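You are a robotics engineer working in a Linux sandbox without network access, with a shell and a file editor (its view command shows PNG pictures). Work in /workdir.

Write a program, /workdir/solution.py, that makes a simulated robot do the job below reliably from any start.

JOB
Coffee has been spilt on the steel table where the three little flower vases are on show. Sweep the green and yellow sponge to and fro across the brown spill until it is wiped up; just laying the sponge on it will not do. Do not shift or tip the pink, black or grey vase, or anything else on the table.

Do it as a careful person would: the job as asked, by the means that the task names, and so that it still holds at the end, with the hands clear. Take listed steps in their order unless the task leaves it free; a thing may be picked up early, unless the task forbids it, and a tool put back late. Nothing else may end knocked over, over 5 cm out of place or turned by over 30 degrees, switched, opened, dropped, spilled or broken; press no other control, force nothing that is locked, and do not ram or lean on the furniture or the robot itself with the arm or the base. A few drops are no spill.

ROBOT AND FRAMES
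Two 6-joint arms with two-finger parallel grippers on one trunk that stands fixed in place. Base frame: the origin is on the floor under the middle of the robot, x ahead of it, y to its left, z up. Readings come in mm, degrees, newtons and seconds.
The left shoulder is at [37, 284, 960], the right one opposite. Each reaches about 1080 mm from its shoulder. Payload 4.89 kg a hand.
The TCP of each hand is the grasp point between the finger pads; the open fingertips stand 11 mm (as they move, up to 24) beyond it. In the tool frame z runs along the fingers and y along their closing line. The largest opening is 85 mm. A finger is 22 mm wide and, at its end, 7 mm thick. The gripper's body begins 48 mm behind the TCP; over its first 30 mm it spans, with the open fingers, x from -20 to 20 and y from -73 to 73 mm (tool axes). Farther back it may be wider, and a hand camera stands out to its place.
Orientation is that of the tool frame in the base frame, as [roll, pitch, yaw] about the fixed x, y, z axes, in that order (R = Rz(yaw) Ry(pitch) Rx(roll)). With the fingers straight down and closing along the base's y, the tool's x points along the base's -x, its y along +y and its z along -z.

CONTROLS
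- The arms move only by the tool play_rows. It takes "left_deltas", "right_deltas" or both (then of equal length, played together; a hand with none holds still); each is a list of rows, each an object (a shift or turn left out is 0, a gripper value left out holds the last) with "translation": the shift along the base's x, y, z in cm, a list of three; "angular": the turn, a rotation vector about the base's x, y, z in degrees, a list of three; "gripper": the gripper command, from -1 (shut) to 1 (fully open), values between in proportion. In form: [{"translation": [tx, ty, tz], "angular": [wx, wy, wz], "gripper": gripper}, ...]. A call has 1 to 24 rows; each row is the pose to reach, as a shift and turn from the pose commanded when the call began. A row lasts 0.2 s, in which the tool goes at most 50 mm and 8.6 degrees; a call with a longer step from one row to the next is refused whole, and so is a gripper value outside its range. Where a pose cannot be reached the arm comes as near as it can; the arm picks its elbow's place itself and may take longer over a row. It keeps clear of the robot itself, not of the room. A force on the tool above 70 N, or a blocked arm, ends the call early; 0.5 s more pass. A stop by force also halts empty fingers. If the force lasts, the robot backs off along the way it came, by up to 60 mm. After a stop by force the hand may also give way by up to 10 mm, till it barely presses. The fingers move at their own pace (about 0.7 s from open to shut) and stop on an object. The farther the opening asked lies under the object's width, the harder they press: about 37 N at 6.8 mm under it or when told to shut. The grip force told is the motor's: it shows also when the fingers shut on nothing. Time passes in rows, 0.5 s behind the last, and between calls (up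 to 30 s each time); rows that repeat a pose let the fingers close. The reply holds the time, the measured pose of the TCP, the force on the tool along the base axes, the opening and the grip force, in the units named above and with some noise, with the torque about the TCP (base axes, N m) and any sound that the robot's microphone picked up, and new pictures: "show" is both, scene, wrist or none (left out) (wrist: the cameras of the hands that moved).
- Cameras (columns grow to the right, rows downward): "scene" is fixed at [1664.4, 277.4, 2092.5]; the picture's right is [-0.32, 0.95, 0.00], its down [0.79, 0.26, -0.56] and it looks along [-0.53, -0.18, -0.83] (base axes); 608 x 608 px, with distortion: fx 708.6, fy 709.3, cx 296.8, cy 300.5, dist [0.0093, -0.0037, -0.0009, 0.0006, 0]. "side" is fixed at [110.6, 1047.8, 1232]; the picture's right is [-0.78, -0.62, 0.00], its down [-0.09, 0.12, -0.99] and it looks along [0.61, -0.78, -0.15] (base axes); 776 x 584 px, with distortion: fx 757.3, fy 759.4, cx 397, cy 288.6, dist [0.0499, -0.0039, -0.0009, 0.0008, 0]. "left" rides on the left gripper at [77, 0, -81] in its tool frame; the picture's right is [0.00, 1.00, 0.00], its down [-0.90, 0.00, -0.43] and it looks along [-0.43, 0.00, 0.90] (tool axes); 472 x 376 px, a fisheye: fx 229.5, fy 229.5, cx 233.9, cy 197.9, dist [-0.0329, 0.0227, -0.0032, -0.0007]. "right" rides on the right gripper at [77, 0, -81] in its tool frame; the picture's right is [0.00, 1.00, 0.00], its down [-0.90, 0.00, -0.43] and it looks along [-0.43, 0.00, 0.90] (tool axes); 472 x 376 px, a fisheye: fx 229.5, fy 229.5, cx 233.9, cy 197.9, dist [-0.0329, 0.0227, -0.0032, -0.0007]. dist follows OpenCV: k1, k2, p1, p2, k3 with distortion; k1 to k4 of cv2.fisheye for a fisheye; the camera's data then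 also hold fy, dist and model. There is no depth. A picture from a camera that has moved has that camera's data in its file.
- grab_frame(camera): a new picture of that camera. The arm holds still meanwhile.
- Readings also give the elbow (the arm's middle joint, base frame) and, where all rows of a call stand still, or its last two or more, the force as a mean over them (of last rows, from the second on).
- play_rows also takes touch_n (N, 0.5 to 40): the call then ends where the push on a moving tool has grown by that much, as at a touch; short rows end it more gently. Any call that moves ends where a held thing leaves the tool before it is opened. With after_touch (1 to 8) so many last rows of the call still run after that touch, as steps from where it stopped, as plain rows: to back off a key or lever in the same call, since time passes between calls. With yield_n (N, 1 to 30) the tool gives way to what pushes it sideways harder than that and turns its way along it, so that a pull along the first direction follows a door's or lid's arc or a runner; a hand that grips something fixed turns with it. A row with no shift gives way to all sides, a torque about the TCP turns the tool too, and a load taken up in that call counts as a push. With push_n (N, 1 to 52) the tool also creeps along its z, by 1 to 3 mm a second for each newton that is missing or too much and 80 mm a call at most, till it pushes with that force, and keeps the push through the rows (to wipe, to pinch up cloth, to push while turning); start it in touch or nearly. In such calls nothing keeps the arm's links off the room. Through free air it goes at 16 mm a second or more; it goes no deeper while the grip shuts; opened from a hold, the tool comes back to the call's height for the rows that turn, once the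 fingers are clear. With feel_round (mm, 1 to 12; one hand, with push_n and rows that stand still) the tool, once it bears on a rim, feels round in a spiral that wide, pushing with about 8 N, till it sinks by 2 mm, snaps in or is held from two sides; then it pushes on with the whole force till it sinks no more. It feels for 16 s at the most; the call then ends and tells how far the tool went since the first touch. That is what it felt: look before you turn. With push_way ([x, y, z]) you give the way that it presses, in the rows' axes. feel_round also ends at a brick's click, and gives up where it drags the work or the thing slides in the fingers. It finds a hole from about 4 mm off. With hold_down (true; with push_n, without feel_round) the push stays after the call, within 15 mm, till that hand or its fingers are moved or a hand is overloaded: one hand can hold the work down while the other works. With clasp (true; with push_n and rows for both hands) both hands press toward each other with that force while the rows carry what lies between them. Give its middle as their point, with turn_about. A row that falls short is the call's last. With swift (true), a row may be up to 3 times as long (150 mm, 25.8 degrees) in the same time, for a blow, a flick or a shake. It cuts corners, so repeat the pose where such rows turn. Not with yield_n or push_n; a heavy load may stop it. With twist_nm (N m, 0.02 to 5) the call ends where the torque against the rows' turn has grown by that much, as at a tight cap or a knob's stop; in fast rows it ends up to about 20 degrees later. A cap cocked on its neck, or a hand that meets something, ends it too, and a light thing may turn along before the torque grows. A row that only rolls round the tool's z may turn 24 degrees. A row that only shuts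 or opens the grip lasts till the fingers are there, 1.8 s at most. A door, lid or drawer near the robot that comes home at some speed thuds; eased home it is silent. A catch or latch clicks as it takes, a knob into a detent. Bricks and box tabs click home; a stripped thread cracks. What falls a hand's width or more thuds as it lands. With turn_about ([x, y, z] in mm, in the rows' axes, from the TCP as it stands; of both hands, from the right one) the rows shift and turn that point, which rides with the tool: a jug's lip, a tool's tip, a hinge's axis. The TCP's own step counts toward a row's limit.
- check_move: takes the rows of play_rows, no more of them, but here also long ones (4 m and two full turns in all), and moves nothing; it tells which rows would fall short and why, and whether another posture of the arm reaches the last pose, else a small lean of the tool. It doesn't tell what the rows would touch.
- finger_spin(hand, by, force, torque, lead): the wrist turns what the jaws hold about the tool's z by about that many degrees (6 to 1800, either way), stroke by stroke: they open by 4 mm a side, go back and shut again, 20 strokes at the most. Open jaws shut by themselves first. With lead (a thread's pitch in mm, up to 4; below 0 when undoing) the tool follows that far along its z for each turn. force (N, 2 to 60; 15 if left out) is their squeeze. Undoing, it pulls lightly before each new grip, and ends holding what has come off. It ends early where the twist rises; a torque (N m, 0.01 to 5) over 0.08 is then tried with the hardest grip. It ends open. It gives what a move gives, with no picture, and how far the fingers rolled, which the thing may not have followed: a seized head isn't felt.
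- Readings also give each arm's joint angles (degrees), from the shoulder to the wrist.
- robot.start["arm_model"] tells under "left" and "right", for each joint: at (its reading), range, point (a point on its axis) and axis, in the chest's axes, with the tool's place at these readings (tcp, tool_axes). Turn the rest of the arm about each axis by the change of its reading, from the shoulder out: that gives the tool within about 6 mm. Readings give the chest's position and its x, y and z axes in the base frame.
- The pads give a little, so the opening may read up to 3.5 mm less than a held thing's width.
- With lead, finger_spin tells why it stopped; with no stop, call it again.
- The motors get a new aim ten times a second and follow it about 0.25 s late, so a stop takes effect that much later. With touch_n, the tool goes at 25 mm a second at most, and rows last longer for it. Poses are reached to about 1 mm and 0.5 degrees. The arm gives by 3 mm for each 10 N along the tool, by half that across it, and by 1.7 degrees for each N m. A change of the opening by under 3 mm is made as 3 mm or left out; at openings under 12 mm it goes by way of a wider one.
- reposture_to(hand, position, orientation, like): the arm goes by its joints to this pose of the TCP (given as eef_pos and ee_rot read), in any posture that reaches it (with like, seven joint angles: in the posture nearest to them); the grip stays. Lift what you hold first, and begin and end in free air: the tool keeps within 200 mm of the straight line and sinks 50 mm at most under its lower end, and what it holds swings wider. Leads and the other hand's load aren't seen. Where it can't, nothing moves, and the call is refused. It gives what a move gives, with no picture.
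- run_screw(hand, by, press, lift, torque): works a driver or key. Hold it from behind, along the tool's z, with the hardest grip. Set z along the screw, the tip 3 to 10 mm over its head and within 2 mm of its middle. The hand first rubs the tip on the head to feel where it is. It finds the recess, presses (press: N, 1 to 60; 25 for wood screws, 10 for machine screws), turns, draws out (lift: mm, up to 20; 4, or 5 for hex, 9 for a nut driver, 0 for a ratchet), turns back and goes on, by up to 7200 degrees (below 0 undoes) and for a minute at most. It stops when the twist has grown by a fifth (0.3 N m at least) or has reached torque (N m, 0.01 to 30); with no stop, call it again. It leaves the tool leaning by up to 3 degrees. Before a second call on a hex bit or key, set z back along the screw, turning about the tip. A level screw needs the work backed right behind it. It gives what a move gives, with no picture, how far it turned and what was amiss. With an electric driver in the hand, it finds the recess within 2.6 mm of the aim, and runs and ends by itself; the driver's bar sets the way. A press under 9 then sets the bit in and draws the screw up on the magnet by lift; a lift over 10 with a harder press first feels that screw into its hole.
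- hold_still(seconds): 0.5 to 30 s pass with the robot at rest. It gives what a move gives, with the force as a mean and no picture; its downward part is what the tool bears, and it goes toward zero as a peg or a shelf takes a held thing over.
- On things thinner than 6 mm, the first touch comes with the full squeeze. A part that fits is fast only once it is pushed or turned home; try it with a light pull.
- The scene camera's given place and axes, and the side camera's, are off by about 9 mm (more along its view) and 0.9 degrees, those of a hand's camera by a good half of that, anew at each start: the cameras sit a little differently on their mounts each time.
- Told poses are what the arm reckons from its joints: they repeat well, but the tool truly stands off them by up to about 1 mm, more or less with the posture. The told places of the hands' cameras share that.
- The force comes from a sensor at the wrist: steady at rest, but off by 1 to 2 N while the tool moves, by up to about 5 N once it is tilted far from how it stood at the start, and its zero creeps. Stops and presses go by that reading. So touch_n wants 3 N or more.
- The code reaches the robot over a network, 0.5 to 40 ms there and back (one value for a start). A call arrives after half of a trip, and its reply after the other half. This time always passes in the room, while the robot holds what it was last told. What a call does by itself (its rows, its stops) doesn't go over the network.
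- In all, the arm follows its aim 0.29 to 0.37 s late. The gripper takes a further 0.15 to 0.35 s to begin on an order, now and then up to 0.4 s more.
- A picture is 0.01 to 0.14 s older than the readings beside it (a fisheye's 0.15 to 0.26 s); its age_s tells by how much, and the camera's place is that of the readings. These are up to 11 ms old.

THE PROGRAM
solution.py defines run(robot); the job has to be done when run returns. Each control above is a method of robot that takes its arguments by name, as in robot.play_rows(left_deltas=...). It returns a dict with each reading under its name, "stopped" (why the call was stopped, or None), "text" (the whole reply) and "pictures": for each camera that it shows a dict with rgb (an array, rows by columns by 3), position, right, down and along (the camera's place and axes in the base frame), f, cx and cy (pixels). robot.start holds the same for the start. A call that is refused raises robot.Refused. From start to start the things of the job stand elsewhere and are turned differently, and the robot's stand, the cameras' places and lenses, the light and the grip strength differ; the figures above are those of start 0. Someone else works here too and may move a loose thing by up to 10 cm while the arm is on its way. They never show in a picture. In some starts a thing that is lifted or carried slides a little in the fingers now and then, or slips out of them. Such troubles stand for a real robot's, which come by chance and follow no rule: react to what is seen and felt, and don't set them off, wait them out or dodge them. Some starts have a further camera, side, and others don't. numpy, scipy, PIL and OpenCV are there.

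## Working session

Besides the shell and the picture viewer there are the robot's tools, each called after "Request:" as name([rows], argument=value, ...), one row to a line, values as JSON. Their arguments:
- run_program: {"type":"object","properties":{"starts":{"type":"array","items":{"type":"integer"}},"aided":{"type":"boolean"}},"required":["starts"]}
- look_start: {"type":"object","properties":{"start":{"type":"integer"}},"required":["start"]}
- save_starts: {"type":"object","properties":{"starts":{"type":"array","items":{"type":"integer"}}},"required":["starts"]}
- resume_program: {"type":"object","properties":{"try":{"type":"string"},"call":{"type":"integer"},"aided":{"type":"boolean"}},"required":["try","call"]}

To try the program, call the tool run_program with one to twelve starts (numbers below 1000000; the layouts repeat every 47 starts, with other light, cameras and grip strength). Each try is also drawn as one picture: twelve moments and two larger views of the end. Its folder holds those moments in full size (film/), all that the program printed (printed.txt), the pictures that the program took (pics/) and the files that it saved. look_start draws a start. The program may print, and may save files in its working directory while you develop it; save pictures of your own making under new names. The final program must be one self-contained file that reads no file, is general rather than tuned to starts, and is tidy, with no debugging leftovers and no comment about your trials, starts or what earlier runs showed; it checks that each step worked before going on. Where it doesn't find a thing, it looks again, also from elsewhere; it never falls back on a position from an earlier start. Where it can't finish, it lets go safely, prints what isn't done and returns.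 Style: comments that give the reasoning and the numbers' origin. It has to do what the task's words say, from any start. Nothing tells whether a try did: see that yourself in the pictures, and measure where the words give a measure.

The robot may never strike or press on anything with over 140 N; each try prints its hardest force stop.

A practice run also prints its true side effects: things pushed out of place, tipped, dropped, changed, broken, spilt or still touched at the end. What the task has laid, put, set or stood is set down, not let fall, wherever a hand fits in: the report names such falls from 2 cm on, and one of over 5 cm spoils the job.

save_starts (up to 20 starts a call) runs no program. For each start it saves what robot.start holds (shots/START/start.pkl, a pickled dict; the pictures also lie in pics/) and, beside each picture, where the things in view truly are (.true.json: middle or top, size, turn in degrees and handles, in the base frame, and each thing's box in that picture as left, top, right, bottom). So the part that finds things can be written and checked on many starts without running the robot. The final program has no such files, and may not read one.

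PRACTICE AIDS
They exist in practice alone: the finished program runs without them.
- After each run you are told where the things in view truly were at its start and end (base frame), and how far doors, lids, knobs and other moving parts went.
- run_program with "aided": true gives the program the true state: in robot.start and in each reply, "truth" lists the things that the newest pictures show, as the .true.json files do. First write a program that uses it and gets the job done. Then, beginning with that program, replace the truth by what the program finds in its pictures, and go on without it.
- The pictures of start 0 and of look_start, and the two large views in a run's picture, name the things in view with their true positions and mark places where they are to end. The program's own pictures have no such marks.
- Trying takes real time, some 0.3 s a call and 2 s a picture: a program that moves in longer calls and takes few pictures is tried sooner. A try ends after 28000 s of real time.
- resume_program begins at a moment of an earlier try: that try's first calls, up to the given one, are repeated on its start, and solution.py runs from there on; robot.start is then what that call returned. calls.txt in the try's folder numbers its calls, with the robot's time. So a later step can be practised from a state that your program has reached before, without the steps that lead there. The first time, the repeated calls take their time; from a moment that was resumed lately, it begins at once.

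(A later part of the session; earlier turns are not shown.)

View /tmp/a.png

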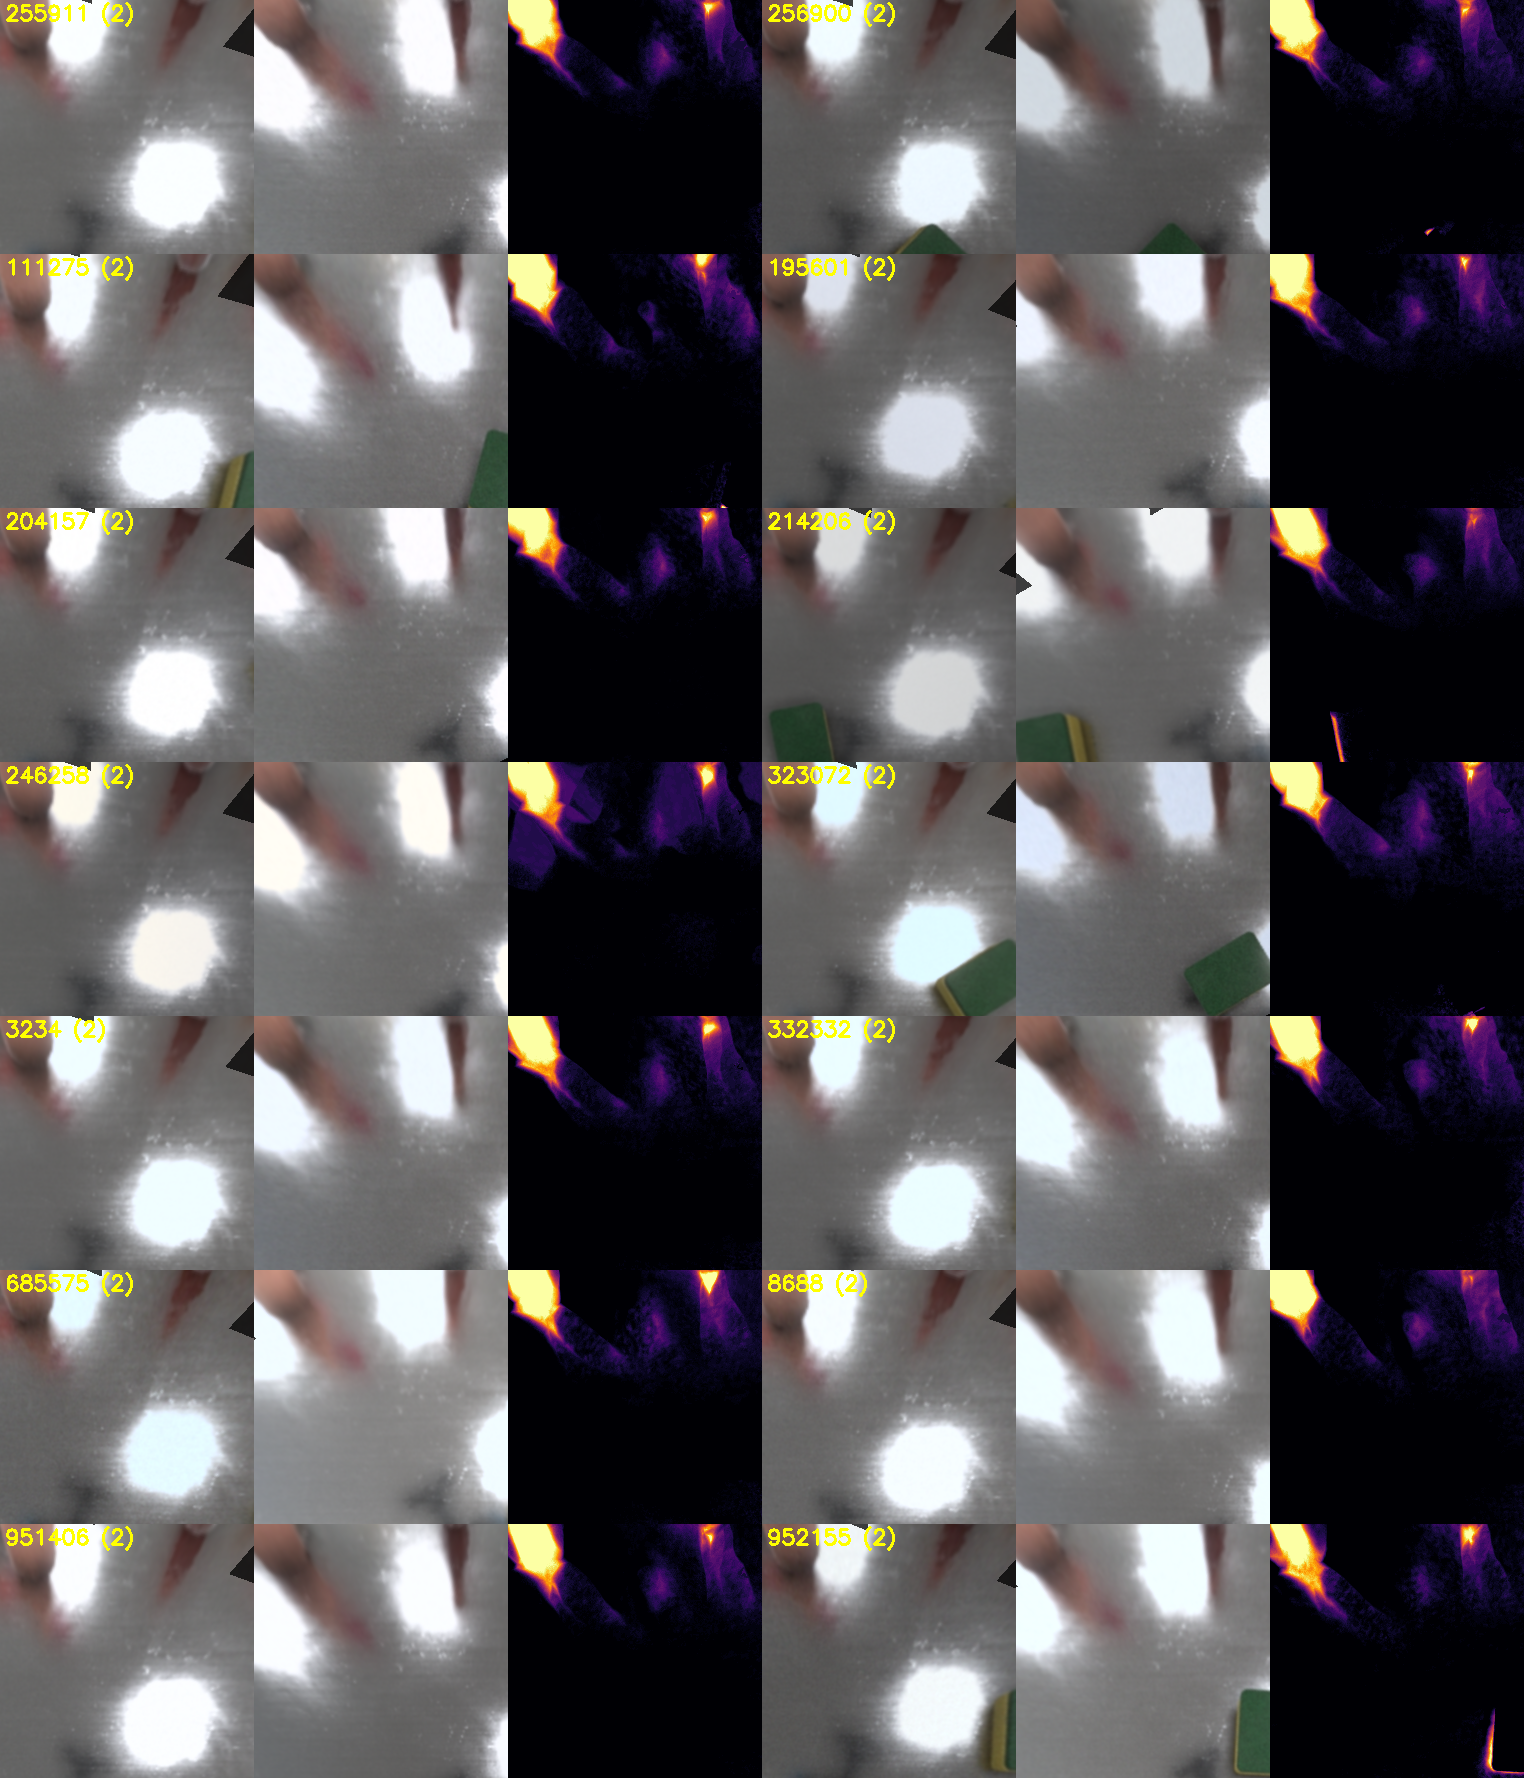

